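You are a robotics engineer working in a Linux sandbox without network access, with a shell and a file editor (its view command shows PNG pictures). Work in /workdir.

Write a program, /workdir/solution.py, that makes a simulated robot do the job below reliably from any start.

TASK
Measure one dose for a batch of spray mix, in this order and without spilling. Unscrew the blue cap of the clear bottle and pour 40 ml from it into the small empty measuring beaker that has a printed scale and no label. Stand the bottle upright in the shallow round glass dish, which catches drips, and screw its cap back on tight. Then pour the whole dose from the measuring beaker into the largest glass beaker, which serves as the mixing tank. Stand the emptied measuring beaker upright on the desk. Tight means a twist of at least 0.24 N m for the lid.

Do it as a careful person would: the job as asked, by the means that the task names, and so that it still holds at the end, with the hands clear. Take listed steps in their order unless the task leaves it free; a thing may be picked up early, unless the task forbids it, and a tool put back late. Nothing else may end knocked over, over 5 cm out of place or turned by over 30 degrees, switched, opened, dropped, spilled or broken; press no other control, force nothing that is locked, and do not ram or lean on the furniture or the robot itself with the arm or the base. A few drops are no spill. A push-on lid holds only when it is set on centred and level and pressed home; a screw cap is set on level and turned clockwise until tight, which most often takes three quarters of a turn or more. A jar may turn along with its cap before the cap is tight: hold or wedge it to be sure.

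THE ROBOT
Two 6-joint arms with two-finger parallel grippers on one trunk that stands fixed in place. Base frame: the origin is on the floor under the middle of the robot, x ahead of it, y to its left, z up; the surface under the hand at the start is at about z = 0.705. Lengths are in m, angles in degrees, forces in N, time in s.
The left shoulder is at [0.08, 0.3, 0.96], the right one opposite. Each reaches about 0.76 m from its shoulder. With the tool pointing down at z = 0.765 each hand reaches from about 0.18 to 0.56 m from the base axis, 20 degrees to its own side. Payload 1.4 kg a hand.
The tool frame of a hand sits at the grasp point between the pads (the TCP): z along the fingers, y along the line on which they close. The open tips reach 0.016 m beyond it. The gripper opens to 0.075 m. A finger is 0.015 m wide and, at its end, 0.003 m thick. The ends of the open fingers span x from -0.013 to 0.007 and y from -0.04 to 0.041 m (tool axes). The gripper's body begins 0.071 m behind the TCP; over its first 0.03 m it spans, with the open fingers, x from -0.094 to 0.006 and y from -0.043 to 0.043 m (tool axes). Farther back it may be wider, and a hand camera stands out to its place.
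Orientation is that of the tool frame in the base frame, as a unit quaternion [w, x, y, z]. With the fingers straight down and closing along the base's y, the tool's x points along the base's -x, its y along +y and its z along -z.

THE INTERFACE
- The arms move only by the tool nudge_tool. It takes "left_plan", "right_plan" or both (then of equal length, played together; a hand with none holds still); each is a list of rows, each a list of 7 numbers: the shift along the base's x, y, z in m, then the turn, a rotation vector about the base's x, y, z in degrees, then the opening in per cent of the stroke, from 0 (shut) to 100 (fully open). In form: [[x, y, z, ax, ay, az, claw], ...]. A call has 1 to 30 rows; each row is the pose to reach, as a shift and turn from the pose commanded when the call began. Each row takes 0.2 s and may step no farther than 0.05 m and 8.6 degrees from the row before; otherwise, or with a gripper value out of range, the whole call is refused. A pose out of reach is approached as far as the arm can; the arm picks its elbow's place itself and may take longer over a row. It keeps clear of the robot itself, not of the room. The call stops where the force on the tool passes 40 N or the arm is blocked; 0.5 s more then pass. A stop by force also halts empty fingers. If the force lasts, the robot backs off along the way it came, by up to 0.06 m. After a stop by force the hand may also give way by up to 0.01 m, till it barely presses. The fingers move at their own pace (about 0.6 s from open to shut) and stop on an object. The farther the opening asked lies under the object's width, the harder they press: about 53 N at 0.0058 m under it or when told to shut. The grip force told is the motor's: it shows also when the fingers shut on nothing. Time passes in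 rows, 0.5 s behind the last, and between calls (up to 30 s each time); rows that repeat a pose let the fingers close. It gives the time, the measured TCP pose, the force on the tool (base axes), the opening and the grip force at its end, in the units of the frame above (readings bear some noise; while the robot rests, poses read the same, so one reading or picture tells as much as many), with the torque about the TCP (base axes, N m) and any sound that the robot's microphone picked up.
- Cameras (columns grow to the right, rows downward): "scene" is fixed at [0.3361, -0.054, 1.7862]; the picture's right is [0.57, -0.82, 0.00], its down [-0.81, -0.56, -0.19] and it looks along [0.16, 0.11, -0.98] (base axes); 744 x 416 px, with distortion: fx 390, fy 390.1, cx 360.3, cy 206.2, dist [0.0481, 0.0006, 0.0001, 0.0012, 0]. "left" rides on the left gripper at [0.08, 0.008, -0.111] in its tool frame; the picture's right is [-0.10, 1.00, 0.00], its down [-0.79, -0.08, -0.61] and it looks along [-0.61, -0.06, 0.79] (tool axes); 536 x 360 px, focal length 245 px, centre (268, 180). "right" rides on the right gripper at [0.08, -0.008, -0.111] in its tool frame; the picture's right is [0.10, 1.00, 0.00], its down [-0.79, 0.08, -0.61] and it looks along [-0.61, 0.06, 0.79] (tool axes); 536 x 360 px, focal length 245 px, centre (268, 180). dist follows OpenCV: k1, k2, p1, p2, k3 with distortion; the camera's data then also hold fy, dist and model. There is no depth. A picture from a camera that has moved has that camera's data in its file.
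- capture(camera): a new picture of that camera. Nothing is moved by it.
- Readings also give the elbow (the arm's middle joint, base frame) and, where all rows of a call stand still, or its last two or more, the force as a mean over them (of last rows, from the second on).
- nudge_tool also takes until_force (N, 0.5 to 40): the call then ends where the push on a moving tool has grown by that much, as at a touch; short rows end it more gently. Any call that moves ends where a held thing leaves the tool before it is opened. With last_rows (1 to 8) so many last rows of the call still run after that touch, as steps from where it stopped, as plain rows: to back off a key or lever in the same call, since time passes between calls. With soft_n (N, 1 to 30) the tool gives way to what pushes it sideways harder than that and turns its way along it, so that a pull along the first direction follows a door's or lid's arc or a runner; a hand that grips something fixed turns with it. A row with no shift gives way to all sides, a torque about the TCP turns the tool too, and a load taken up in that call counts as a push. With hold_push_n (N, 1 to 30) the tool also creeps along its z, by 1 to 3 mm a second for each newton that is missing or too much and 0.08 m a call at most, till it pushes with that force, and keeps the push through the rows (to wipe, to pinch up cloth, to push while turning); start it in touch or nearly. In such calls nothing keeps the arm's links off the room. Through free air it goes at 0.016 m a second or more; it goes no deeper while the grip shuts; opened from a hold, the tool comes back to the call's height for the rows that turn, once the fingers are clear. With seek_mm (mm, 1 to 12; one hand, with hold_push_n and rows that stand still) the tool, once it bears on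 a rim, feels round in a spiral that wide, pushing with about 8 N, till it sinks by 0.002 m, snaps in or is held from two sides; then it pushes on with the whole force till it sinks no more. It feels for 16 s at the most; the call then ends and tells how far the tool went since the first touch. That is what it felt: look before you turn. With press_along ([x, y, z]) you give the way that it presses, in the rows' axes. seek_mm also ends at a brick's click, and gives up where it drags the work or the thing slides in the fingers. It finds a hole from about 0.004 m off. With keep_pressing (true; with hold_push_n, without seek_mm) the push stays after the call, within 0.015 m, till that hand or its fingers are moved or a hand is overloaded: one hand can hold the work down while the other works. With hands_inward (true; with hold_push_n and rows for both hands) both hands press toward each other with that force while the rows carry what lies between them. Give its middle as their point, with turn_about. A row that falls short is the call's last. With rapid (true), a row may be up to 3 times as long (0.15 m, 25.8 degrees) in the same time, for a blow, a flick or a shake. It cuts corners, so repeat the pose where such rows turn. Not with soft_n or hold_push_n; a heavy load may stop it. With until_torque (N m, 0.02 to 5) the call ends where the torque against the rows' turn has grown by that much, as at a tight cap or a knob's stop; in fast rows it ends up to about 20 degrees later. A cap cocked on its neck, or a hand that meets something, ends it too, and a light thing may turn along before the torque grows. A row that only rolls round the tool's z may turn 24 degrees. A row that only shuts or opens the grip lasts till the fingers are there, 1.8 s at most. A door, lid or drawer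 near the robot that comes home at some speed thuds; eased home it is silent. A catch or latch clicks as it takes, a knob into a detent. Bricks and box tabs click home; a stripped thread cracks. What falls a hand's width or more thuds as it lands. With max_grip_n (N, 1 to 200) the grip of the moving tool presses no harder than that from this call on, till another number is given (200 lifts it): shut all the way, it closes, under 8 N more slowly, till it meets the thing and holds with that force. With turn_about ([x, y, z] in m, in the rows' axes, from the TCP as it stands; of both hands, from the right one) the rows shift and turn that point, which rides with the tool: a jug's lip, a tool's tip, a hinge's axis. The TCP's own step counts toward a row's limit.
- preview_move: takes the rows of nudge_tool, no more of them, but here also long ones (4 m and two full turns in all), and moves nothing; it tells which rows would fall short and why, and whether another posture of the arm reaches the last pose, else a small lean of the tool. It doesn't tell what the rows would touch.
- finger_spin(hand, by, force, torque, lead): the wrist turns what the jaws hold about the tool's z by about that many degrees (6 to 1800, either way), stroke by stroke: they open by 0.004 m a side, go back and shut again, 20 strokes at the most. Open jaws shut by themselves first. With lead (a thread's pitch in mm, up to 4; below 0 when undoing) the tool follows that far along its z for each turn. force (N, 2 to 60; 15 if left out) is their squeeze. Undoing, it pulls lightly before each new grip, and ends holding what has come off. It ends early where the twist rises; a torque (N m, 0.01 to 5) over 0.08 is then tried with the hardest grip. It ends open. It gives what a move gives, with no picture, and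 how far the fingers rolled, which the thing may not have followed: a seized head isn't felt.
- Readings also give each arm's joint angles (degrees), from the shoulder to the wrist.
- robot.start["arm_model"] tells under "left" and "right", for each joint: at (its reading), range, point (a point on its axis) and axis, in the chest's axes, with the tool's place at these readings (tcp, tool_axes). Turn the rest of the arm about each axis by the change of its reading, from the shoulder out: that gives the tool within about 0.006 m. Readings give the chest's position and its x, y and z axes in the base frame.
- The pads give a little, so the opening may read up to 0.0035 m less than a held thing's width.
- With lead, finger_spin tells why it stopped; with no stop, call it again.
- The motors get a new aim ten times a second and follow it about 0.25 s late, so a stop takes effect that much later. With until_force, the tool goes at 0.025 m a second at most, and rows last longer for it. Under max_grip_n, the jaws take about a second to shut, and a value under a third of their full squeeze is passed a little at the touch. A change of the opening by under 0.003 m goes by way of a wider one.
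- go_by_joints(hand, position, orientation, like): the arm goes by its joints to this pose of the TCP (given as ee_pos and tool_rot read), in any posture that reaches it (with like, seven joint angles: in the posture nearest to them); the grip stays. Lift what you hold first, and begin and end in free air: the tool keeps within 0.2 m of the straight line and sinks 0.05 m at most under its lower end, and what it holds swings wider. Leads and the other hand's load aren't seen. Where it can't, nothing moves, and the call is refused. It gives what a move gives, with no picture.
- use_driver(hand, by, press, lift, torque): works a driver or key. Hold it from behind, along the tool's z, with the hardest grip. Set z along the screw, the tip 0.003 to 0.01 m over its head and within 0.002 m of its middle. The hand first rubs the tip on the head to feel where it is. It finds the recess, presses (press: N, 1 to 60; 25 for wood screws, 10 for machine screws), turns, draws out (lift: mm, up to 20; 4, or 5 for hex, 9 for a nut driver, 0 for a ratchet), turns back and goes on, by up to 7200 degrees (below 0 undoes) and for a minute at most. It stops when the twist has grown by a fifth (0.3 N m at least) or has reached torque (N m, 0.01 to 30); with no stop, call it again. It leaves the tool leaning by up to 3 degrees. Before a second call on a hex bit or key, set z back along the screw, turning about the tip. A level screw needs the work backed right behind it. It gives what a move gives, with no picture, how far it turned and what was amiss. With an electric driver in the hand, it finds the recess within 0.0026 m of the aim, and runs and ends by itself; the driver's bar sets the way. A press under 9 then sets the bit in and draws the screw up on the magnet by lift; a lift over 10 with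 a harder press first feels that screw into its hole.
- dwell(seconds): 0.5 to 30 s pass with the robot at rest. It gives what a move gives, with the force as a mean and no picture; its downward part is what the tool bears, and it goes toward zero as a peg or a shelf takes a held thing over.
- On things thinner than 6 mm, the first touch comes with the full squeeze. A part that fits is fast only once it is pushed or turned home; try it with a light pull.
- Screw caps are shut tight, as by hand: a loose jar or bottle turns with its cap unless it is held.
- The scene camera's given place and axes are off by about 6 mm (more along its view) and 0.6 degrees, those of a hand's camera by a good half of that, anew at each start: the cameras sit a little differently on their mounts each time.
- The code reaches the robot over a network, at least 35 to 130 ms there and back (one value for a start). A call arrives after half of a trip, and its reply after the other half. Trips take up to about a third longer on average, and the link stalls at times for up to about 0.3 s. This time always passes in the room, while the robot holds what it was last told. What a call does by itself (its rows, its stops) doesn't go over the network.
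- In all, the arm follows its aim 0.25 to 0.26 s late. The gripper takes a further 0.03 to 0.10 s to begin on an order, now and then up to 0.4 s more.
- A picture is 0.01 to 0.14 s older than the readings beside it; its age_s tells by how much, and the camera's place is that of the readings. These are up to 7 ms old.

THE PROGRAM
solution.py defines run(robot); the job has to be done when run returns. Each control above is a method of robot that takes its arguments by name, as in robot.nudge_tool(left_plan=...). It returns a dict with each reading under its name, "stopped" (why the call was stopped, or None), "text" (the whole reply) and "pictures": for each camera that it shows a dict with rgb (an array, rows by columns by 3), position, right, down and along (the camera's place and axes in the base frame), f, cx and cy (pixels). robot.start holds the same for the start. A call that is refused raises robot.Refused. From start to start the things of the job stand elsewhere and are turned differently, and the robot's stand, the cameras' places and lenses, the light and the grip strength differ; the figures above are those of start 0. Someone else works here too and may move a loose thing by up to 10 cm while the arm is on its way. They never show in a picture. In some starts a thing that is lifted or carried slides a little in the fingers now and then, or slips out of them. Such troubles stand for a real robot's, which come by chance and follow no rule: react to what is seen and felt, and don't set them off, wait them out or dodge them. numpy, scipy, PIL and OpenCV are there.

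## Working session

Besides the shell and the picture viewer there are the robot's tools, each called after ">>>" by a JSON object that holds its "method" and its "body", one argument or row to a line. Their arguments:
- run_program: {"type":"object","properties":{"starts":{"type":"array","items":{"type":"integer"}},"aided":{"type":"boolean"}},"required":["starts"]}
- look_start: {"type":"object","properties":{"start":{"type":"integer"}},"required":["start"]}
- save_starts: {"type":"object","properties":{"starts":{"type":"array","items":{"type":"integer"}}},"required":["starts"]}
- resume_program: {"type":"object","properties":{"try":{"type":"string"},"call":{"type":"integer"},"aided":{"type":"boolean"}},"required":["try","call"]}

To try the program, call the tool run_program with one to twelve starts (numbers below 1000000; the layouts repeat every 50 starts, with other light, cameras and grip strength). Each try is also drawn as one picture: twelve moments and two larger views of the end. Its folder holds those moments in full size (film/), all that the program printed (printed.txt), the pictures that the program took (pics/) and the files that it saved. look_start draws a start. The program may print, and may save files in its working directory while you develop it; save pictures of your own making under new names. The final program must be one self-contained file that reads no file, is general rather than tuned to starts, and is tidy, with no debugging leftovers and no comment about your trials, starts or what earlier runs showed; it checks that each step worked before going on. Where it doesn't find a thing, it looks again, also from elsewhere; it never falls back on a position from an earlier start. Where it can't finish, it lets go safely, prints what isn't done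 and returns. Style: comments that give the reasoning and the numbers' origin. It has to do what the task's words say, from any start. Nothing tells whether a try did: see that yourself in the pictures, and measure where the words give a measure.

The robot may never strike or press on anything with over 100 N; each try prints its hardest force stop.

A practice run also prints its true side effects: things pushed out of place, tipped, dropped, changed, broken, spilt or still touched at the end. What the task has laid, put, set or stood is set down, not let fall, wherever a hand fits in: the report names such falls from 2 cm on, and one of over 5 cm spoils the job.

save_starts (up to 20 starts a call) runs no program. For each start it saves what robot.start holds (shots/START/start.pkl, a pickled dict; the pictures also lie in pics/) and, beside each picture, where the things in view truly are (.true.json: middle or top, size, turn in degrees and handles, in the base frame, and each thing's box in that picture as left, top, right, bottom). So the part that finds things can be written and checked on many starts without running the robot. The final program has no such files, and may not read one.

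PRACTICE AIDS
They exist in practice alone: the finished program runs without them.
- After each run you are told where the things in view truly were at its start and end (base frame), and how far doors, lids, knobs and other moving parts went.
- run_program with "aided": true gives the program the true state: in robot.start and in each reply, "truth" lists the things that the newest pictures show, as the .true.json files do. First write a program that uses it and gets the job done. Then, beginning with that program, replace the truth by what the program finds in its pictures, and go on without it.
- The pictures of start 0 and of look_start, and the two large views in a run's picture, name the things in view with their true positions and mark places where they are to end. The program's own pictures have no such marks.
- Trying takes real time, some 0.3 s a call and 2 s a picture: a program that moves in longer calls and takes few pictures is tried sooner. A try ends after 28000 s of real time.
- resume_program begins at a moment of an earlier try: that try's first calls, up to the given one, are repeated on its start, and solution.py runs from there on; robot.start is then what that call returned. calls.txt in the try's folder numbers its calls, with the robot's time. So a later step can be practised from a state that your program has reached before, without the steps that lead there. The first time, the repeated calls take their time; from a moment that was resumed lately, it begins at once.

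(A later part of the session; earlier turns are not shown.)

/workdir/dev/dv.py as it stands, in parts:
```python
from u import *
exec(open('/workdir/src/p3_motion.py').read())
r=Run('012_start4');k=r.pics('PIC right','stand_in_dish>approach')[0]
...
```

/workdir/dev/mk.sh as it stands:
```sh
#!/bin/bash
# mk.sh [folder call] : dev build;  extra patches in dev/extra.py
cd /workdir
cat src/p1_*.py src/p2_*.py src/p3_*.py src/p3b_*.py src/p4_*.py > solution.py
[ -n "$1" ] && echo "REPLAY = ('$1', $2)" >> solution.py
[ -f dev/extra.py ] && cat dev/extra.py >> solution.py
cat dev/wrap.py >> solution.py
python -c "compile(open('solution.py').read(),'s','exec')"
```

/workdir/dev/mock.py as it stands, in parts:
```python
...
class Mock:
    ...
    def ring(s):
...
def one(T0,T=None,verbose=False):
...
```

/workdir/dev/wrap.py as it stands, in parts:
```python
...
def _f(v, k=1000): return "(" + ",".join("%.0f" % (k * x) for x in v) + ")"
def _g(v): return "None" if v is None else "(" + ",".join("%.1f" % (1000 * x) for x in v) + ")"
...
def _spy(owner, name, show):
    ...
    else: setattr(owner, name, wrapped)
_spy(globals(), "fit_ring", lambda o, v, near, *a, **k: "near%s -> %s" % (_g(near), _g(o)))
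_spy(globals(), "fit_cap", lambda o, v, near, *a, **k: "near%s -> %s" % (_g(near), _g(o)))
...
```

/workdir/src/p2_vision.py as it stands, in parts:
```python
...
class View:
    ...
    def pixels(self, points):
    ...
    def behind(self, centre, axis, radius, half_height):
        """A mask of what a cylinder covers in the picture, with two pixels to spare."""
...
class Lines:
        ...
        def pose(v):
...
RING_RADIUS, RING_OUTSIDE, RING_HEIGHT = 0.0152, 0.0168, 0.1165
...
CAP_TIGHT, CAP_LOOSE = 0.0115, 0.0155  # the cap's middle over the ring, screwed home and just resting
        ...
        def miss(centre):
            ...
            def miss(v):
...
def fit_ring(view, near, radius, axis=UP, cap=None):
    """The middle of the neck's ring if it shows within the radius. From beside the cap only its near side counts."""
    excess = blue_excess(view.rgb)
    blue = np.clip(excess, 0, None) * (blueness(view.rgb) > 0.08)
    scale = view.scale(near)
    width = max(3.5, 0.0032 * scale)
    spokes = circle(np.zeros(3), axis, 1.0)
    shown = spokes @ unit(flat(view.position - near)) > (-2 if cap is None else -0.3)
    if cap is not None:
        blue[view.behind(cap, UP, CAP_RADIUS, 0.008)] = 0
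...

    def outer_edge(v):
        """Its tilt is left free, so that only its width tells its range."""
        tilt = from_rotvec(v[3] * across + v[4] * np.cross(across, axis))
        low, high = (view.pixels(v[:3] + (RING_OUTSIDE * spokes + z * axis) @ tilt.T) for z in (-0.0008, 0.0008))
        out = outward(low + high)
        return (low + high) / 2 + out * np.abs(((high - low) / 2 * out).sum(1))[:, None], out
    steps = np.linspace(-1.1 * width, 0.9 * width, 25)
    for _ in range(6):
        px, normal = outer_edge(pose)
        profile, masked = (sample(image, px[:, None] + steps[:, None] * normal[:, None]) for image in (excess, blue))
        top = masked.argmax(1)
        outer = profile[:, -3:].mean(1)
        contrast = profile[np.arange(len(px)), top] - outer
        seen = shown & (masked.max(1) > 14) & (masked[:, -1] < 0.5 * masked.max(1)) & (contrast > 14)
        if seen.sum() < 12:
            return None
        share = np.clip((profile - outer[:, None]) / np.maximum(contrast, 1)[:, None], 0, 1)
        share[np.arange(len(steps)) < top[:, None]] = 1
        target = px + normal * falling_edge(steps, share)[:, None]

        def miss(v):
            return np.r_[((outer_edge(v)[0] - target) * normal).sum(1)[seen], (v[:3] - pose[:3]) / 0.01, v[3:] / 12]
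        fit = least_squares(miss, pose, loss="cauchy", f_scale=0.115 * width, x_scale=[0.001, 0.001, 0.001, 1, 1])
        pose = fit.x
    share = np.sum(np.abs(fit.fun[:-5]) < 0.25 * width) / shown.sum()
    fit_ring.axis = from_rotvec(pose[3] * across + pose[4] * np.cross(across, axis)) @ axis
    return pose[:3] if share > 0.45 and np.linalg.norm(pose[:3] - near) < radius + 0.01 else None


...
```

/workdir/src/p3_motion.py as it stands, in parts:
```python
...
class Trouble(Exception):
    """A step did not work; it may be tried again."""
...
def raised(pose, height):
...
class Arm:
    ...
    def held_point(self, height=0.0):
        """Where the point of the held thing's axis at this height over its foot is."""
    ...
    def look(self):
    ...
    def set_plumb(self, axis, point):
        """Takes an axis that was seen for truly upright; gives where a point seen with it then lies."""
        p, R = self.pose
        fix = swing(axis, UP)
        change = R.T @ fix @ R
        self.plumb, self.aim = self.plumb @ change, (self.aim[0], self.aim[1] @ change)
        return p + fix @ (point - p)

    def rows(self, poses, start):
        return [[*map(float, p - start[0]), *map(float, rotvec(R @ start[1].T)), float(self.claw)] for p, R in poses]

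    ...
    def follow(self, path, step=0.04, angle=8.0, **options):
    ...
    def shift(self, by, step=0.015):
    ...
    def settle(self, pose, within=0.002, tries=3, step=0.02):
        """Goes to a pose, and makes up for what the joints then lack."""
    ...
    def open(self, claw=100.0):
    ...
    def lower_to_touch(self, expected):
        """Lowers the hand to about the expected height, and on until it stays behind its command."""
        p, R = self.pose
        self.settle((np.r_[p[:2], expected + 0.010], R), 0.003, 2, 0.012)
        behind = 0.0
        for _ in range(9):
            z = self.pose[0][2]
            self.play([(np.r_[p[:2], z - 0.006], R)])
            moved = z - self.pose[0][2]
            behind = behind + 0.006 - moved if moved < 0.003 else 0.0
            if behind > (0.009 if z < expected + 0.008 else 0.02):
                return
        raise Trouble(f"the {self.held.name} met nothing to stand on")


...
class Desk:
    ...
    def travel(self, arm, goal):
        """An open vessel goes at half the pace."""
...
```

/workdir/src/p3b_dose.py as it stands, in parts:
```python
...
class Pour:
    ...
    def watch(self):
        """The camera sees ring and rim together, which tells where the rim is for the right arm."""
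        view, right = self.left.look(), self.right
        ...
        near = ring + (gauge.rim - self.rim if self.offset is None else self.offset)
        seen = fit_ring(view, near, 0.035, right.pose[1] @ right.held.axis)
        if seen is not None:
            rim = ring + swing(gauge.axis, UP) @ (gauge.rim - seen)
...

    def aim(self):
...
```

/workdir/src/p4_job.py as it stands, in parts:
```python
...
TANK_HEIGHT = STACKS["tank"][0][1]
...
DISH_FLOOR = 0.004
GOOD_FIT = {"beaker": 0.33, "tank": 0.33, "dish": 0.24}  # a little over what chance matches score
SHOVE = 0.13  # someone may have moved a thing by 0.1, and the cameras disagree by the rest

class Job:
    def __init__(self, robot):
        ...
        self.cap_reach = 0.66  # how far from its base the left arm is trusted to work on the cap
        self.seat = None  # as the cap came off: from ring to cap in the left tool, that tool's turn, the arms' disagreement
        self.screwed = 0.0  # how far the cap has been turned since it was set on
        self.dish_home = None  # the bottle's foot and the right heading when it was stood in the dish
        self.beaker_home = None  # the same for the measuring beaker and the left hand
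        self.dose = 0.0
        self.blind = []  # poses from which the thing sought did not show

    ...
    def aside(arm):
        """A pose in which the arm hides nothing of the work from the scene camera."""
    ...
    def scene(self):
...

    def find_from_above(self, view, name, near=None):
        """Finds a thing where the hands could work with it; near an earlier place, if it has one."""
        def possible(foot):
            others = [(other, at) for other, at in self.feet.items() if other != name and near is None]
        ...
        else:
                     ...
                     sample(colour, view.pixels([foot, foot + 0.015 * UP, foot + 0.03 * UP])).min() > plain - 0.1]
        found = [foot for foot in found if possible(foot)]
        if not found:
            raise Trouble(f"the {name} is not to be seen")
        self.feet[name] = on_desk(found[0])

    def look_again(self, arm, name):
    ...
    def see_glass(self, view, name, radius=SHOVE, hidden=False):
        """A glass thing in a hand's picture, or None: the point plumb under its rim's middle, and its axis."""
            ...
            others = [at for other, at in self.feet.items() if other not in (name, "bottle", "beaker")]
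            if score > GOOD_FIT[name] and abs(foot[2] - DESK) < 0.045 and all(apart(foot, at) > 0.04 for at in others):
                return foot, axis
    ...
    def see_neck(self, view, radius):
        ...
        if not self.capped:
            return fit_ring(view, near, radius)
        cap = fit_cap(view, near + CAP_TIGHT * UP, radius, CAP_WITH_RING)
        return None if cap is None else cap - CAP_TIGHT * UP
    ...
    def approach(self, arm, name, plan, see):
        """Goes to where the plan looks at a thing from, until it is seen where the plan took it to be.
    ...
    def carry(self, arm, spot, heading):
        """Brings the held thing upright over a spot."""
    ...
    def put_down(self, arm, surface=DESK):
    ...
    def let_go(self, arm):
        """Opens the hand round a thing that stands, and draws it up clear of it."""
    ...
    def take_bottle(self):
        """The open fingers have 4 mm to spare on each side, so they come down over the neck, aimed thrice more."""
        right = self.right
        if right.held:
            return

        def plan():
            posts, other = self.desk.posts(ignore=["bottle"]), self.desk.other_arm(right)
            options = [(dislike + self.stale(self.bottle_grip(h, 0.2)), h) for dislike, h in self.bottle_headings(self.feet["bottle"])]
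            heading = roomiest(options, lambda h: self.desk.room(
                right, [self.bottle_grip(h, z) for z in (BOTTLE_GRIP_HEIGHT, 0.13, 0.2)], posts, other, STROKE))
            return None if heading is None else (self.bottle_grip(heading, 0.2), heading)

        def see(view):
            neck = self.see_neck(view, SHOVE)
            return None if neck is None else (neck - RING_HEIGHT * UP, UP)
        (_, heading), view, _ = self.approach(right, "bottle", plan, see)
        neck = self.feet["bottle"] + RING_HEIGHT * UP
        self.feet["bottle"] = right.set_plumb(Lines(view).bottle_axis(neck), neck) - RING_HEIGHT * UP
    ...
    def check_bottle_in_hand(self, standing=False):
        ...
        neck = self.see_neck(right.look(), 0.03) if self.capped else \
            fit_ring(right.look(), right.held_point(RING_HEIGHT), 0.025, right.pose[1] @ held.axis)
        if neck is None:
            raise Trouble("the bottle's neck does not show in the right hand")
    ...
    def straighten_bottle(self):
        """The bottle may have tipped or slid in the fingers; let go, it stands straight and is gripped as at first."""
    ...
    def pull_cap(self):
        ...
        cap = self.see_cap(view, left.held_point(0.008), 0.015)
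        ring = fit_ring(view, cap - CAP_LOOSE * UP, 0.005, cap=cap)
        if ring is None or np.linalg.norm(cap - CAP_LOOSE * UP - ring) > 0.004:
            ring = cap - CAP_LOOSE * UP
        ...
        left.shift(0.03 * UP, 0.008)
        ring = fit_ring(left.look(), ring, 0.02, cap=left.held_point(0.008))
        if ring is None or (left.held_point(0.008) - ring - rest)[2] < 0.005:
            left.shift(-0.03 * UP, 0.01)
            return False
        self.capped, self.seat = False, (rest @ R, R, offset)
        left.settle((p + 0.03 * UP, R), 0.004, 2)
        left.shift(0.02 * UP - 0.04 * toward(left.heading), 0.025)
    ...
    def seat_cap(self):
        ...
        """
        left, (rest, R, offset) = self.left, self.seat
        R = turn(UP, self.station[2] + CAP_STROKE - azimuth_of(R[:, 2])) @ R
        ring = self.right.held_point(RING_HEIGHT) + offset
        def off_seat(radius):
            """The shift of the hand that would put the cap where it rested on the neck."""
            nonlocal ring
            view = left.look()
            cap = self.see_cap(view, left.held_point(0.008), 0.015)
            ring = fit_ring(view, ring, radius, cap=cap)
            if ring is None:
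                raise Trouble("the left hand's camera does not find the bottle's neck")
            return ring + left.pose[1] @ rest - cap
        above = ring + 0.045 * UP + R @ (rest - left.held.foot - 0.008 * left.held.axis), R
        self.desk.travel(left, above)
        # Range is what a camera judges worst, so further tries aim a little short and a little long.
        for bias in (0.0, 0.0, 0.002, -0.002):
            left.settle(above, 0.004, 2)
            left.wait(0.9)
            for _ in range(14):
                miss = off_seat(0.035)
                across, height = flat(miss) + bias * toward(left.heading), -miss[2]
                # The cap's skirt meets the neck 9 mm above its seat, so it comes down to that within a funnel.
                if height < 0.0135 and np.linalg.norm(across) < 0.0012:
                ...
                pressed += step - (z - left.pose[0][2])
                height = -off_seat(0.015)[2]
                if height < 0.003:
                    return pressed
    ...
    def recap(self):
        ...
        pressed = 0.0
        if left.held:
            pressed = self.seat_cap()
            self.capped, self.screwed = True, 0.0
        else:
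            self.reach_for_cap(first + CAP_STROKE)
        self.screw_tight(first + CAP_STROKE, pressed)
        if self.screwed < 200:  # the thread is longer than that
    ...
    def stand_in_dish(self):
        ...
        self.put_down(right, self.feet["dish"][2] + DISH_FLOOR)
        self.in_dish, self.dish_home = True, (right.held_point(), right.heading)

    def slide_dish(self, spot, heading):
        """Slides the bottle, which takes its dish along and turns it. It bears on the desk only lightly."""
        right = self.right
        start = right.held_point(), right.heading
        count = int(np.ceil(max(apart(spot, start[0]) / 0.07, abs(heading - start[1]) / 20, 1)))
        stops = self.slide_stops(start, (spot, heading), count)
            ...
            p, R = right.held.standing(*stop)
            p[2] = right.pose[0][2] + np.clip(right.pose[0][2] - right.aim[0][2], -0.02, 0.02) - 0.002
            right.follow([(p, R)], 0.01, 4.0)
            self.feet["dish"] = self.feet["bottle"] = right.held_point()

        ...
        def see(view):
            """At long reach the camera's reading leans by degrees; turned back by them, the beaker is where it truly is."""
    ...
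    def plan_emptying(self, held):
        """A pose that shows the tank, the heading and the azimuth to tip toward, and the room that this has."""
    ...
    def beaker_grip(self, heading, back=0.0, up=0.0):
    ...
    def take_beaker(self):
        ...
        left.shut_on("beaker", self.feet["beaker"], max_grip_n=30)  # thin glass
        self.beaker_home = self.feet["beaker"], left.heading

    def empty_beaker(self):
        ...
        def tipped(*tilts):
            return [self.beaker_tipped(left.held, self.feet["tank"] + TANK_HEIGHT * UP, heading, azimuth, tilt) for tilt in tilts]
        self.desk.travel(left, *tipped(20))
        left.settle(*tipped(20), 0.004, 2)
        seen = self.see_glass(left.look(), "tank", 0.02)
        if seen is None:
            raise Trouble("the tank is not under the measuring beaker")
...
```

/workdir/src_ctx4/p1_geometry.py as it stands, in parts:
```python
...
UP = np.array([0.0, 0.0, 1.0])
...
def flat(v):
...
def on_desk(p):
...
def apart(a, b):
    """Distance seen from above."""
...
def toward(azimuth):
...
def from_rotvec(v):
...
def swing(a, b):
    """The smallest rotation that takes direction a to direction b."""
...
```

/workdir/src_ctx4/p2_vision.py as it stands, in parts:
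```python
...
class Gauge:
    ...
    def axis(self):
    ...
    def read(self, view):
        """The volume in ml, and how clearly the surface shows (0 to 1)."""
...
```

```bash
cd /workdir && cat dev/mock.py; cat dev/s5.py; cat dev/s4.py; cat dev/u.py; ls runs | tr '\n' ' '
```

```text
"""Kinematic mock: checks planning and flow for all layouts, with perfect vision."""
import sys,pickle,time,traceback
import numpy as np
for _f in ('p1_geometry','p2_vision','p3_motion','p3b_dose','p4_job'): exec(compile(open('/workdir/src/%s.py'%_f).read(),_f,'exec'))
N=dict(beaker="one hundred millilitre beaker", dish="petri dish", tank="large beaker",bottle="working methanol bottle")
LAY=pickle.load(open('/workdir/dev/lay.pk','rb'))
class Mock:
    class Refused(Exception): pass
    def __init__(s,T):
        s.T={k:v.copy() for k,v in T.items()};s.t=0;s.calls=0;s.pics=0;s.minspare=99;s.vol=0;s.low={}
        s.cmd={h:(np.array([.4,-.3*sd,.885]),tool_frame(0,0)) for h,sd in SIDE.items()};s.at=dict(s.cmd);s.op={h:.075 for h in SIDE};s.hold={h:None for h in SIDE}
        s.twist=0;s.capfree=False;s.start=s.reply();s.start['pictures']={h:None for h in SIDE}
    def reply(s,stopped=None):
        r=dict(stopped=stopped,time=s.t,text='')
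        for h in SIDE:
            x,y,z,w=Rotation.from_matrix(s.at[h][1]).as_quat();r[h+'_ee_pos']=list(s.at[h][0]);r[h+'_tool_rot']=[w,x,y,z];r[h+'_opening']=s.op[h]
        return r
    def capture(s,camera): s.pics+=1;return {'pictures':{camera:None}}
    def ring(s):
        if s.hold['right']: p,R=s.at['right'];return p+R@(s.hold['right'][1]+RING_HEIGHT*s.hold['right'][2])
        return s.T['bottle']+RING_HEIGHT*UP
    def nudge_tool(s,**kw):
        s.calls+=1;stop=None
        for h in SIDE:
            rows=kw.get(h+'_plan')
            if not rows: continue
            assert len(rows)<=30;p0,R0=prev=s.cmd[h]
            for r in rows:
                pose=(p0+r[:3],from_rotvec(r[3:6])@R0)
                assert strides(prev,pose,.05,8.6)<=1,('row too long',r)
                q=joints_for(h,*pose);sp=-99 if q is None else np.min([q-JOINT_LOW,JOINT_HIGH-q]);s.minspare=min(s.minspare,sp)
                if h=='left' and s.hold[h] and s.hold[h][0]=='cap' and not s.capfree:
                    s.twist+=rotvec(pose[1]@prev[1].T)[2]
                    if s.twist<0 and 'until_torque' in kw: s.twist=0;stop='torque';pose=prev;break
                prev=pose;s.t+=.2
            s.cmd[h]=prev;p,R=prev;p=p.copy()
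            if h=='left' and s.capfree and s.job.in_dish and (s.ring()+CAP_LOOSE*UP-p-R@s.hold[h][1])[2]>0: p=p+(s.ring()+CAP_LOOSE*UP-p-R@s.hold[h][1]);s.cmd[h]=(p,R);s.capfree=False
            elif s.hold[h] and s.hold[h][0]=='cap' and s.twist>290 and rows[-1][2]>.02: s.capfree=True
            if s.hold[h] and s.hold[h][0]!='cap':
                f=p+R@s.hold[h][1];fl=DESK+(.004 if apart(f,s.T['dish'])<.012 or s.job.in_dish and s.hold[h][0]=='bottle' else 0);p[2]+=max(0,fl-f[2]);s.T[s.hold[h][0]]=p+R@s.hold[h][1]
                if s.job.in_dish and h=='right': s.T['dish']=on_desk(f)
            s.at[h]=(p,R);c=rows[-1][6]
            if c>0: s.hold[h]=None;s.op[h]=.075*c/100
            elif not s.hold[h]:
                s.t+=.8
                n='bottle' if h=='right' else 'cap' if apart(p,s.T['bottle'])<.02 else 'beaker'
                s.op[h]=WIDTHS[n]-.002;s.hold[h]=(n,(s.T.get(n,s.ring()+CAP_LOOSE*UP)-p)@R,UP@R)
            if h=='right' and s.hold[h]: D=max(1e-6,8*(angle_between(R@s.hold[h][2],UP)-86.5)-s.vol);s.vol+=D-(D**-.5+.12)**-2
        s.t+=.5
        return s.reply(stop)
M=None
class FV:
    def __init__(s,pic,position=None,axes=None): s.position=position
    def behind(s,*a): return False
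class FL:
    def __init__(s,v,h=None): pass
    def bottle_axis(s,n): return UP
    def find(s,name,near,r): return (.6 if apart(near,M.T[name])<r+.01 else 0),M.T[name].copy(),UP
    def refine(s,name,f,a): return (.6 if apart(f,M.T[name])<.01 else 0),M.T[name].copy(),UP
class FG(Gauge):
    def __init__(s,v,rim,axis): s.rim,s.axis=rim,axis
    def volume(s): return M.vol if M.vol>8 and not M.job.beaker_home else None
View,Lines,Gauge=FV,FL,FG
camera_place=lambda h,p: CAMERA_PLACE[h]
fit_cap=lambda v,near,r,shape,axis=UP: M.ring()+CAP_TIGHT*UP
fit_ring=lambda v,near,r,axis=UP,cap=None: M.ring()
cap_from_side=lambda v,near,r: M.at['left'][0]+M.at['left'][1]@M.hold['left'][1] if M.hold['left'] else M.ring()+CAP_LOOSE*UP
def survey(self):
    for arm in (self.left,self.right): arm.follow([self.aside(arm)])
    self.feet.update({k:v.copy() for k,v in M.T0.items()});places=np.array(list(self.feet.values()))
    self.desk.back=max(M.T0['beaker'][0]+.15,places[:,0].max()+.075);self.desk.wall=min(Desk.WALL_Y,places[:,1].min()-.28);self.desk.front=M.T0['beaker'][0]-.15
Job.survey=survey
def ffa(self,view,name,near=None): self.feet[name]=M.T[name].copy()
Job.find_from_above=ffa
_init=Job.__init__
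def init(self,r): _init(self,r);r.job=self
Job.__init__=init
_roomiest=roomiest;LOG=[]
def roomiest(options,room,**kw):
    t=time.time();o=_roomiest(options,room,**kw);who=sys._getframe(1).f_code.co_qualname.replace('Job.','').replace('.<locals>','').replace('Desk.','')
    LOG.append((who,None if o is None else room(o),time.time()-t,o));return o
def one(T0,T=None,verbose=False):
    global M
    M=Mock(T or T0);M.T0=T0;LOG.clear();import io,contextlib;out=io.StringIO();t=time.time()
    with contextlib.redirect_stdout(out):
        try: run(M)
        except Exception: print(traceback.format_exc()[-700:])
    worst={}
    for w,r,dt,o in LOG:
        if r is not None and not w.endswith('.room'): worst[w]=min(worst.get(w,1),r)
    st=M.job.station
    txt=out.getvalue().replace('The job is done.','').replace('The measuring beaker holds ','').replace('\n',' ')
    dv=[o for w,r,dt,o in LOG if w=='stand_in_dish.plan' and o is not None and not np.isscalar(o)]
    if dv: txt+=' dv%.2f'%apart(dv[0][0],T0['dish'])
    return txt,'t%.0f c%d p%d cpu%.0f spare%.0f'%(M.t,M.calls,M.pics,time.time()-t,M.minspare)+(' W(%.2f,%.2f) drag%.2f'%(*st[0][:2],apart(st[0],T0['dish'])) if st else '')+' '+' '.join('%s:%.0f'%(w,r*1000) for w,r in worst.items() if r<.02)
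def layout(s): return {k:on_desk(LAY[s][n]['centre']) for k,n in N.items()}
if __name__=='__main__':
    for s in map(int,sys.argv[1:]) if sys.argv[1:] else range(20): print(s,*one(layout(s)),flush=True)
from u import *
from s2 import RUNS
D=pickle.load(open('s2.pk','rb'));A=[]
for n in RUNS:
    E=[]
    for _,k,v,cap,ring0,tr,f,pull in [x for x in D if x[0]==n and not x[7] and .022<x[5][2]<.04]:
        ring=fit_ring(v,cap-tr,.01,cap=cap)
        if ring is None: print('none',n,k);continue
        ax=fit_ring.axis;g=np.cross(UP,f);e=cap-ring-tr;e0=cap-ring0-tr
        E.append([e0@f*1e3,e@f*1e3,e@g*1e3,(e@g-tr[2]*(ax@g))*1e3,57*ax@f,57*ax@g])
    E=np.array(E);A.append(np.median(E,0));print(n[:3],n[9:].rjust(2),'old,new range, lat, latfix, pitch, roll',A[-1],'sd',E.std(0))
A=np.array(A);print(A.mean(0),A.std(0),np.polyfit(A[:,4],A[:,1],1).round(2).tolist(),np.corrcoef(A[:,4],A[:,1])[0,1])
from u import *
import sys
from s2 import T
for n in sys.argv[1:]:
    r=Run(n);out=[]
    ks=[k for k,l in r.log.items() if 'seat_cap>shift' in l and r.calls[k][1]['left_plan'][-1][2]<0]
    for k in ks:
        def st(k):
            tb=T(r,k,'bottle');e=r.true(k,'cap')-np.array(tb['centre'])-.066*UP;R=tp(r.calls[k][2] if 'left_ee_pos' in r.calls[k][2] else r.calls[k-1][2],'left')[1];f=unit(flat(R[:,2]))
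            return '(%.0f,%.0f,%.0f)'%(e@f*1e3,e@np.cross(UP,f)*1e3,e[2]*1e3)+('b%d'%tb['tilt'] if tb['tilt'] else '')
        out.append(('' if k-2 in ks else ' || t%d '%T(r,k-1,'cap')['tilt']+st(k-1))+'>'+st(k))
    print(n[9:],''.join(out))
import sys,pickle,glob,time
for _f in ('p1_geometry','p2_vision'): exec(compile(open('/workdir/src/%s.py'%_f).read(),_f,'exec'))
np.set_printoptions(precision=1,suppress=True,linewidth=200)
N=dict(beaker="one hundred millilitre beaker", dish="petri dish", tank="large beaker",bottle="working methanol bottle",cap="lid")
def tp(d,h):
    w,x,y,z=d[h+'_tool_rot'];return np.array(d[h+'_ee_pos']),Rotation.from_quat([x,y,z,w]).as_matrix()
def load(f,mount=None):
    if not f.endswith('.pkl'): f=glob.glob(f+'*.pkl')[0]
    d=pickle.load(open(f,'rb'));cam=list(d['pictures'])[0]
    if cam=='scene': return View(d['pictures'][cam]),d
    p,R=tp(d,cam);return View(d['pictures'][cam],p+R@(mount or d['mount'])[cam],CAMERA_AXES[cam]@R.T),d
def true(d,k): return np.array(d['T'][N[k]]['centre'])
def look_at(v,c,size=(240,330),scale=0.00033):
    a=unit(c-v.position);r=unit(np.cross(a,UP));u=np.cross(r,a)
    X,Y=np.meshgrid(np.arange(size[0])-size[0]/2,size[1]/2-np.arange(size[1]))
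    px=v.pixels(c+scale*(X[...,None]*r+Y[...,None]*u)).astype(np.float32)
    return cv2.remap(v.rgb,px[...,0],px[...,1],cv2.INTER_CUBIC).clip(0,255).astype(np.uint8)[...,::-1].copy()
def sheet(ims,cols):
    while len(ims)%cols: ims.append(ims[0]*0)
    cv2.imwrite('/workdir/pics/z.png',np.vstack([np.hstack(ims[i:i+cols]) for i in range(0,len(ims),cols)]))
class Run:
    def __init__(s,name):
        f=open('/workdir/runs/%s/rec.pkl'%name,'rb');s.start=pickle.load(f);s.calls=[None];s.V={};s.name=name
        try:
            while True: s.calls.append(pickle.load(f))
        except (EOFError,pickle.UnpicklingError): pass
        try:
            f=open('/workdir/runs/%s/views.pkl'%name,'rb')
            while True: k,*r=pickle.load(f);s.V[k]=r
        except (EOFError,FileNotFoundError): pass
        s.log={int(l.split()[0]):l for l in open('/workdir/runs/%s/log.txt'%name) if l[0].isdigit()}
    def pics(s,*words): return [k for k,l in s.log.items() if 'PIC' in l and all(w in l for w in words)]
    def view(s,k):
        pic=list(s.calls[k][2]['pictures'].values())[0]
        return View(pic,*s.V[k][:2]) if k in s.V else View(pic)
    def true(s,k,name):
        for j in range(k,0,-1):
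            for t in s.calls[j][2].get('truth') or []:
                if t['name']==N[name]: return np.array(t['centre'])
    def raw(s,k,scale=1.0):
        im=s.view(k).rgb.astype(np.uint8)[...,::-1]
        im=cv2.resize(im[::-1,::-1] if k in s.V else im,None,fx=scale,fy=scale,interpolation=cv2.INTER_AREA)
        return tag(im,k)
def tag(im,t):
    im=im.copy();cv2.putText(im,str(t),(3,12),0,0.45,(0,255,255),1);return im
def crop(v,c,half=70,z=3,img=None,pts=()):
    u,w=np.round(v.pixels(c)).astype(int)
    im=np.pad(v.rgb if img is None else img,((200,200),(200,200),(0,0)))[w+200-half:w+200+half,u+200-half:u+200+half]
    im=cv2.resize(im.clip(0,255).astype(np.uint8)[...,::-1],None,fx=z,fy=z,interpolation=cv2.INTER_CUBIC)
    for p,col in pts:
        for x,y in p: cv2.circle(im,(int((x-u+half+.5)*z),int((y-w+half+.5)*z)),1,col,-1)
    return im[::-1,::-1].copy()
def grey(a,k): return np.dstack([128+k*(a-np.median(a))]*3)
002_start1 003_start7 004_start7 005_start7 006_start7 007_start7 008_start7 009_start52 009_start55 009_start58 009_start59 009_start62 009_start64 009_start65 009_start67 009_start68 009_start69 010_start0 010_start12 010_start18 010_start7 011_start1 011_start18 011_start3 011_start9 012_start1 012_start10 012_start18 012_start2 012_start4 012_start5 012_start6 012_start9 013_start1 013_start11 013_start13 013_start14 013_start16 013_start19 013_start7 013_start8 
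```

```bash
cd /workdir && cat dev/d6.py; cat dev/tk.py; cat dev/ds2.py
```

```text
from u import *
R13=['013_start%d'%s for s in (1,7,11,13,14,19,8,16)];R12=['012_start%d'%s for s in (2,4,5,6,9,10,18)]
OUTLINES['x']=dict(circles=[(0.0432,0.0135,DARK_LINE)]);OUTLINES['y']=dict(circles=[(0.0432,0.0135,DARK_BAND)])
def best(L,name,foot,reach):
    return max((L.score(name,foot+[x,y,0]),x,y) for x,y in grid(reach,.001) if np.hypot(x,y)<=reach)
for n in R13+R12:
    r=Run(n);o=[]
    for k in (r.pics('return_dish','PIC scene')[-1],r.pics('survey','PIC scene')[0]):
        v=r.view(k);t=r.true(k,'bottle');foot=on_desk(min(blue_blobs(v,DESK+MOUTH_HEIGHT+.003),key=lambda b:apart(b,t)));L=Lines(v)
        a=best(L,'x',foot,.013);b=best(L,'y',foot,.013)
        o.append('%.2f (%.0f,%.0f) %.2f'%(a[0],a[1]*1e3,a[2]*1e3,b[0]))
        if len(o)==1: o.append('true%s'%((r.true(k,'dish')-t)[:2]*1000).round());fa=L.from_above('dish',[foot+[x,y,0] for x,y in grid(.12,.04)]);o.append('empty at %s'%([round(1000*apart(f,foot)) for f in fa[:2]]))
    print(n,v.rgb.shape[:2],'%.0f px/m'%v.scale(foot),' | '.join(o))
from u import *
for s in (1,7,8,11,13,14,16,19):
    r=Run('013_start%d'%s);out=[]
    for k in r.pics('empty_beaker>approach PIC left')[:1]+r.pics('empty_beaker PIC left'):
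        v=r.view(k);(p,R),h=r.V[k][2:4];t=on_desk(r.true(k,'tank'))
        m=v.behind(p+R@(h[1]+.036*h[2]),R@h[2],.029,.039)
        sc,f,ax=Lines(v,m).find('tank',t,.03);rim=f+.124*ax
        fixed=p+swing(ax,UP)@(rim-p)
        bk=p+R@(h[1]+.036*h[2]);tb=r.true(k,'beaker')
        out.append('%.2f ax%s rim%s fix%s rel%s'%(sc,(ax[:2]*57).round().astype(int),((rim-t-.124*UP)*1000).round().astype(int),((fixed-t-.124*UP)*1000).round().astype(int),((swing(ax,UP)@(rim-bk)-(t+.124*UP-tb))*1000).round().astype(int)))
    print(s,' | '.join(out[:3]))
from u import *
from s2 import T
import sys,re
for n in sys.argv[1:]:
    r=Run(n);L=open('/workdir/runs/%s/log.txt'%n).read().split('\n');o=[];k=None
    for l in L:
        m=re.match(r'    tip_to ([\d.]+) read ([\d.]+)',l)
        if m: t,rd=float(m[1]),float(m[2])
        if l[:1].isdigit(): k=int(l.split()[0]);w='watch PIC' in l
        m=re.match(r'    fit_ring near(\S+) -> (\S+)',l)
        if m and w and t>69 and m[2]!='None':
            v=r.view(k);near=np.array(eval(m[2]))/1e3;R=tp(r.calls[k-1][2],'right')[1]
            kk=r.pics('pour_dose>check_bottle')[-1];(p0,R0),h=r.V[kk][2:4];ax=R@tp(r.calls[kk-1][2],'right')[1].T@R0@h[2]
            if fit_ring(v,near,.01,ax) is not None: o.append((angle_between(fit_ring.axis,UP)-t,T(r,k,'bottle')['tilt']-t,rd-t))
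    o=np.array(o);print(n[:3],n[9:],'seen-cmd',o[:,0],'true-cmd',o[:,1].round().astype(int))
```

```bash
cd /workdir && cp -r src src_bak8 && python - <<'EOF'
import re
def sub(f, a, b, n=1):
    s=open(f).read()
    assert s.count(a)==n, (f, a, s.count(a))
    open(f,'w').write(s.replace(a,b))
V,M,D,J='src/p2_vision.py','src/p3_motion.py','src/p3b_dose.py','src/p4_job.py'
# 1 fit_ring
sub(V,'''    """The middle of the neck's ring if it shows within the radius. From beside the cap only its near side counts."""''',
 '''    """Middle and axis of the neck's ring within the radius, or None twice. Beside the cap only its near side counts."""''')
sub(V,'''        if seen.sum() < 12:
            return None
''','''        if seen.sum() < 12:
            return None, None
''')
sub(V,'''    fit_ring.axis = from_rotvec(pose[3] * across + pose[4] * np.cross(across, axis)) @ axis
    return pose[:3] if share > 0.45 and np.linalg.norm(pose[:3] - near) < radius + 0.01 else None
''','''    if share < 0.45 or np.linalg.norm(pose[:3] - near) > radius + 0.01:
        return None, None
    return pose[:3], tilt(pose) @ axis
''')
sub(V,'''    def outer_edge(v):
        """Its tilt is left free, so that only its width tells its range."""
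        tilt = from_rotvec(v[3] * across + v[4] * np.cross(across, axis))
        low, high = (view.pixels(v[:3] + (RING_OUTSIDE * spokes + z * axis) @ tilt.T) for z in (-0.0008, 0.0008))
''','''    def tilt(v):
        """It is left free, so that only the ring's width tells its range."""
        return from_rotvec(v[3] * across + v[4] * np.cross(across, axis))

    def outer_edge(v):
        low, high = (view.pixels(v[:3] + (RING_OUTSIDE * spokes + z * axis) @ tilt(v).T) for z in (-0.0008, 0.0008))
''')
sub(D,'''        seen = fit_ring(view, near, 0.035, right.pose[1] @ right.held.axis)
''','''        seen, _ = fit_ring(view, near, 0.035, right.pose[1] @ right.held.axis)
''')
sub(J,'''            return fit_ring(view, near, radius)
''','''            return fit_ring(view, near, radius)[0]
''')
sub(J,'''            fit_ring(right.look(), right.held_point(RING_HEIGHT), 0.025, right.pose[1] @ held.axis)
''','''            fit_ring(right.look(), right.held_point(RING_HEIGHT), 0.025, right.pose[1] @ held.axis)[0]
''')
sub(J,'''        ring = fit_ring(view, cap - CAP_LOOSE * UP, 0.005, cap=cap)
''','''        ring, _ = fit_ring(view, cap - CAP_LOOSE * UP, 0.005, cap=cap)
''')
sub(J,'''        ring = fit_ring(left.look(), ring, 0.02, cap=left.held_point(0.008))
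''','''        ring, _ = fit_ring(left.look(), ring, 0.02, cap=left.held_point(0.008))
''')
sub(J,'''        self.capped, self.seat = False, (rest @ R, R, offset)
''','''        self.capped, self.seat = False, (R, offset)
''')
sub(J,'''        self.seat = None  # as the cap came off: from ring to cap in the left tool, that tool's turn, the arms' disagreement
''','''        self.seat = None  # as the cap came off: the left tool's turn, and the arms' disagreement about the ring
''')
# 2 seat_cap
sub(J,'''        left, (rest, R, offset) = self.left, self.seat
''','''        left, (R, offset) = self.left, self.seat
''')
sub(J,'''            """The shift of the hand that would put the cap where it rested on the neck."""
''','''            """The cap's height over its seat, and the shift that would bring it onto the neck's axis."""
''')
sub(J,'''            ring = fit_ring(view, ring, radius, cap=cap)
            if ring is None:
                raise Trouble("the left hand's camera does not find the bottle's neck")
            return ring + left.pose[1] @ rest - cap
        above = ring + 0.045 * UP + R @ (rest - left.held.foot - 0.008 * left.held.axis), R
''','''            ring, axis = fit_ring(view, ring, radius, cap=cap)
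            if ring is None:
                raise Trouble("the left hand's camera does not find the bottle's neck")
            along = (cap - ring) @ axis
            return along - CAP_LOOSE, flat(ring + along * axis - cap)
        above = ring + (CAP_LOOSE + 0.045) * UP - R @ (left.held.foot + 0.008 * left.held.axis), R
''')
sub(J,'''        # Range is what a camera judges worst, so further tries aim a little short and a little long.
        for bias in (0.0, 0.0, 0.002, -0.002):
''','''        # Pressing carries the hand outward, so it aims a little short. Range is what a camera judges worst,
        # so further tries aim shorter and longer.
        for bias in (-0.001, -0.0035, 0.001, -0.002):
''')
sub(J,'''                miss = off_seat(0.035)
                across, height = flat(miss) + bias * toward(left.heading), -miss[2]
''','''                height, across = off_seat(0.035)
                across = across + bias * toward(left.heading)
''')
sub(J,'''                height = -off_seat(0.015)[2]
''','''                height, _ = off_seat(0.015)
''')
# 3 slide
sub(J,'''        start = right.held_point(), right.heading
        count =''','''        start, level = (right.held_point(), right.heading), right.pose[0][2]
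        count =''')
sub(J,'''            p[2] = right.pose[0][2] + np.clip(right.pose[0][2] - right.aim[0][2], -0.02, 0.02) - 0.002
            right.follow([(p, R)], 0.01, 4.0)
''','''            right.follow([(np.r_[p[:2], level - 0.001], R)], 0.01, 4.0)
''')
sub(M,'''        """Lowers the hand to about the expected height, and on until it stays behind its command."""
''','''        """Lowers the hand to about the expected height, on until it stays behind its command, and eases off."""
''')
sub(M,'''            if behind > (0.009 if z < expected + 0.008 else 0.02):
                return
''','''            if behind > (0.009 if z < expected + 0.008 else 0.02):
                self.shift((behind - 0.004) * UP)
                return
''')
# 4 dish check
sub(J,'''    def find_from_above(self, view, name, near=None):
        """Finds a thing where the hands could work with it; near an earlier place, if it has one."""
''','''    def sightings(self, view, name, near=None):
        """Where the scene camera shows a thing within the hands' reach; near an earlier place, if it has one."""
''')
sub(J,'''        found = [foot for foot in found if possible(foot)]
        if not found:
            raise Trouble(f"the {name} is not to be seen")
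        self.feet[name] = on_desk(found[0])
''','''        return [on_desk(foot) for foot in found if possible(foot)]

    def find_from_above(self, view, name, near=None):
        found = self.sightings(view, name, near)
        if not found:
            raise Trouble(f"the {name} is not to be seen")
        self.feet[name] = found[0]
''')
sub(J,'''        self.in_dish, self.dish_home = True, (right.held_point(), right.heading)
''','''        self.in_dish, self.dish_home = True, self.dish_home or (right.held_point(), right.heading)
''')
sub(J,'''        right = self.right
        self.take_bottle()
        self.desk.travel(self.left, self.aside(self.left))
        self.straighten_bottle()
        self.slide_dish(*self.dish_home)
        self.let_go(right)
        self.desk.travel(right, self.aside(right))
        self.find_from_above(self.scene(), "bottle", self.dish_home[0])
        if apart(self.feet["bottle"], self.dish_home[0]) > 0.04:
            raise Trouble("the bottle is not where the dish belongs")
''','''        right, home = self.right, self.dish_home[0]
        self.desk.travel(self.left, self.aside(self.left))
        self.stand_in_dish()
        self.take_bottle()
        self.straighten_bottle()
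        self.slide_dish(*self.dish_home)
        self.let_go(right)
        self.desk.travel(right, self.aside(right))
        view = self.scene()
        self.find_from_above(view, "bottle", home)
        # From above the dish shows only while it is empty.
        way = apart(home, self.station[0])
        empty = [foot for foot in self.sightings(view, "dish") if apart(foot, home) + apart(foot, self.station[0]) < way + 0.22]
        if empty:
            self.in_dish, self.feet["dish"] = False, empty[0]
            raise Trouble("the bottle has left its dish")
        self.feet["dish"] = self.feet["bottle"]
        if apart(self.feet["bottle"], home) > 0.04:
            raise Trouble("the bottle is not where the dish belongs")
''')
sub(J,'''GOOD_FIT = {"beaker": 0.33, "tank": 0.33, "dish": 0.24}  # a little over what chance matches score
''','''GOOD_FIT = {"beaker": 0.33, "tank": 0.33, "dish": 0.24}  # a little over what chance matches score in a wide search
''')
sub(J,'''            if score > GOOD_FIT[name] and abs(''','''            if score > GOOD_FIT[name] - 0.04 * (radius < 0.03) and abs(''')
# 5 tank
sub(J,'''        def see(view):
            beaker = view.behind(left.held_point(0.036), left.pose[1] @ left.held.axis, 0.029, 0.039)
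            return self.see_glass(view, "tank", hidden=beaker)
        (_, heading, azimuth, _), _, _ = self.approach(left, "tank", lambda: self.plan_emptying(left.held), see)
''','''        def see(view, radius=SHOVE):
            beaker = view.behind(left.held_point(0.036), left.pose[1] @ left.held.axis, 0.029, 0.039)
            return self.see_glass(view, "tank", radius, beaker)
        (_, heading, azimuth, _), _, axis = self.approach(left, "tank", lambda: self.plan_emptying(left.held), see)
        self.feet["tank"] = left.set_plumb(axis, self.feet["tank"] + TANK_HEIGHT * UP) - TANK_HEIGHT * UP
''')
sub(J,'''        self.desk.travel(left, *tipped(20))
        left.settle(*tipped(20), 0.004, 2)
        seen = self.see_glass(left.look(), "tank", 0.02)
''','''        above = raised(*tipped(20), 0.015)
        self.desk.travel(left, above)
        left.settle(above, 0.004, 2)
        seen = see(left.look(), 0.02)
''')
sub(J,'''        self.beaker_home = self.feet["beaker"], left.heading
''','''        self.beaker_home = self.feet["beaker"], left.heading, left.plumb
''')
sub(J,'''        if left.held:
            self.carry(left, *self.beaker_home)
            self.put_down(left, self.beaker_home[0][2])
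            self.let_go(left)
        left.settle(self.beaker_grip(self.beaker_home[1], 0.06, 0.06), 0.01, 1)
''','''        home, heading, plumb = self.beaker_home
        if left.held:
            left.use_plumb(plumb)
            self.carry(left, home, heading)
            self.put_down(left, home[2])
            self.let_go(left)
        left.settle(self.beaker_grip(heading, 0.06, 0.06), 0.01, 1)
''')
sub(J,'''        self.beaker_home = None  # the same for the measuring beaker and the left hand
''','''        self.beaker_home = None  # the same for the measuring beaker and the left hand, and that hand's plumb there
''')
sub(M,'''        fix = swing(axis, UP)
        change = R.T @ fix @ R
        self.plumb, self.aim = self.plumb @ change, (self.aim[0], self.aim[1] @ change)
        return p + fix @ (point - p)
''','''        fix = swing(axis, UP)
        self.use_plumb(self.plumb @ R.T @ fix @ R)
        return p + fix @ (point - p)

    def use_plumb(self, plumb):
        self.plumb, self.aim = plumb, (self.aim[0], self.aim[1] @ self.plumb.T @ plumb)
''')
sub('dev/wrap.py','''_spy(globals(), "fit_ring", lambda o, v, near, *a, **k: "near%s -> %s" % (_g(near), _g(o)))''','''_spy(globals(), "fit_ring", lambda o, v, near, *a, **k: "near%s -> %s" % (_g(near), _g(o[0])) + ("" if o[0] is None else " ax" + _f(o[1], 57)))''')
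sub('dev/mock.py','''fit_ring=lambda v,near,r,axis=UP,cap=None: M.ring()''','''fit_ring=lambda v,near,r,axis=UP,cap=None: (M.ring(),axis)''')
sub('dev/mock.py','''Job.find_from_above=ffa''','''Job.find_from_above=ffa;Job.sightings=lambda *a: []''')
EOF
python dev/mock.py 2>&1 | cut -c1-220 | tail -22
```

```text
0 39.9 ml.   dv0.17 t263 c164 p55 cpu2 spare15 W(0.43,-0.11) drag0.12 plan_station:19 plan_emptying:17
1 39.9 ml.   dv0.17 t276 c172 p56 cpu2 spare17 W(0.32,-0.18) drag0.22 plan_emptying:17
2 39.9 ml.   dv0.17 t260 c164 p55 cpu2 spare8 W(0.40,-0.16) drag0.12 take_beaker.plan:13 plan_emptying:17
3 39.9 ml.   dv0.17 t273 c168 p55 cpu2 spare8 W(0.42,-0.14) drag0.24 plan_emptying:17
4 39.9 ml.   dv0.17 t271 c170 p56 cpu2 spare15 W(0.38,-0.14) drag0.19 take_bottle.plan:18 plan_emptying:17
5 39.9 ml.   dv0.17 t269 c166 p55 cpu2 spare5 W(0.42,-0.14) drag0.21 plan_emptying:17
6 39.9 ml.   dv0.17 t270 c168 p55 cpu2 spare15 W(0.42,-0.14) drag0.21 plan_emptying:17
7 39.9 ml.   dv0.17 t271 c170 p56 cpu2 spare8 W(0.38,-0.16) drag0.17 plan_station:17 plan_emptying:17
8 39.9 ml.   dv0.17 t267 c166 p55 cpu3 spare7 W(0.42,-0.14) drag0.19 plan_emptying:17
9 39.9 ml.   dv0.17 t269 c166 p55 cpu2 spare5 W(0.42,-0.16) drag0.20 plan_station:14 plan_pour:14 take_beaker.plan:18 plan_emptying:17
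10 39.9 ml.   dv0.17 t266 c166 p55 cpu2 spare12 W(0.42,-0.14) drag0.16 plan_emptying:17
11 39.9 ml.   dv0.17 t266 c166 p55 cpu1 spare15 W(0.40,-0.16) drag0.18 plan_emptying:17
12 39.9 ml.   dv0.17 t266 c168 p56 cpu1 spare5 W(0.42,-0.14) drag0.13 plan_emptying:17
13 39.9 ml.   dv0.17 t269 c168 p56 cpu2 spare8 W(0.38,-0.14) drag0.14 plan_emptying:17
14 39.9 ml.   dv0.17 t265 c162 p55 cpu2 spare21 W(0.32,-0.18) drag0.06 plan_station:13 plan_emptying:17
15 39.9 ml.   dv0.17 t268 c166 p55 cpu1 spare17 W(0.38,-0.14) drag0.16 plan_emptying:17
16 39.9 ml.   dv0.17 t266 c169 p56 cpu2 spare3 W(0.42,-0.14) drag0.14 plan_pour:11 plan_emptying:6
17 39.9 ml.   dv0.17 t260 c164 p55 cpu2 spare6 W(0.40,-0.10) drag0.11 plan_emptying:17
18 39.9 ml.   dv0.17 t277 c170 p55 cpu2 spare15 W(0.40,-0.16) drag0.28 plan_emptying:17
19 39.9 ml.   dv0.17 t271 c168 p55 cpu2 spare14 W(0.42,-0.14) drag0.25 plan_emptying:17
```

```bash
cd /workdir && ls dev/extra.py 2>/dev/null; dev/mk.sh
```

```text
(no output)
```

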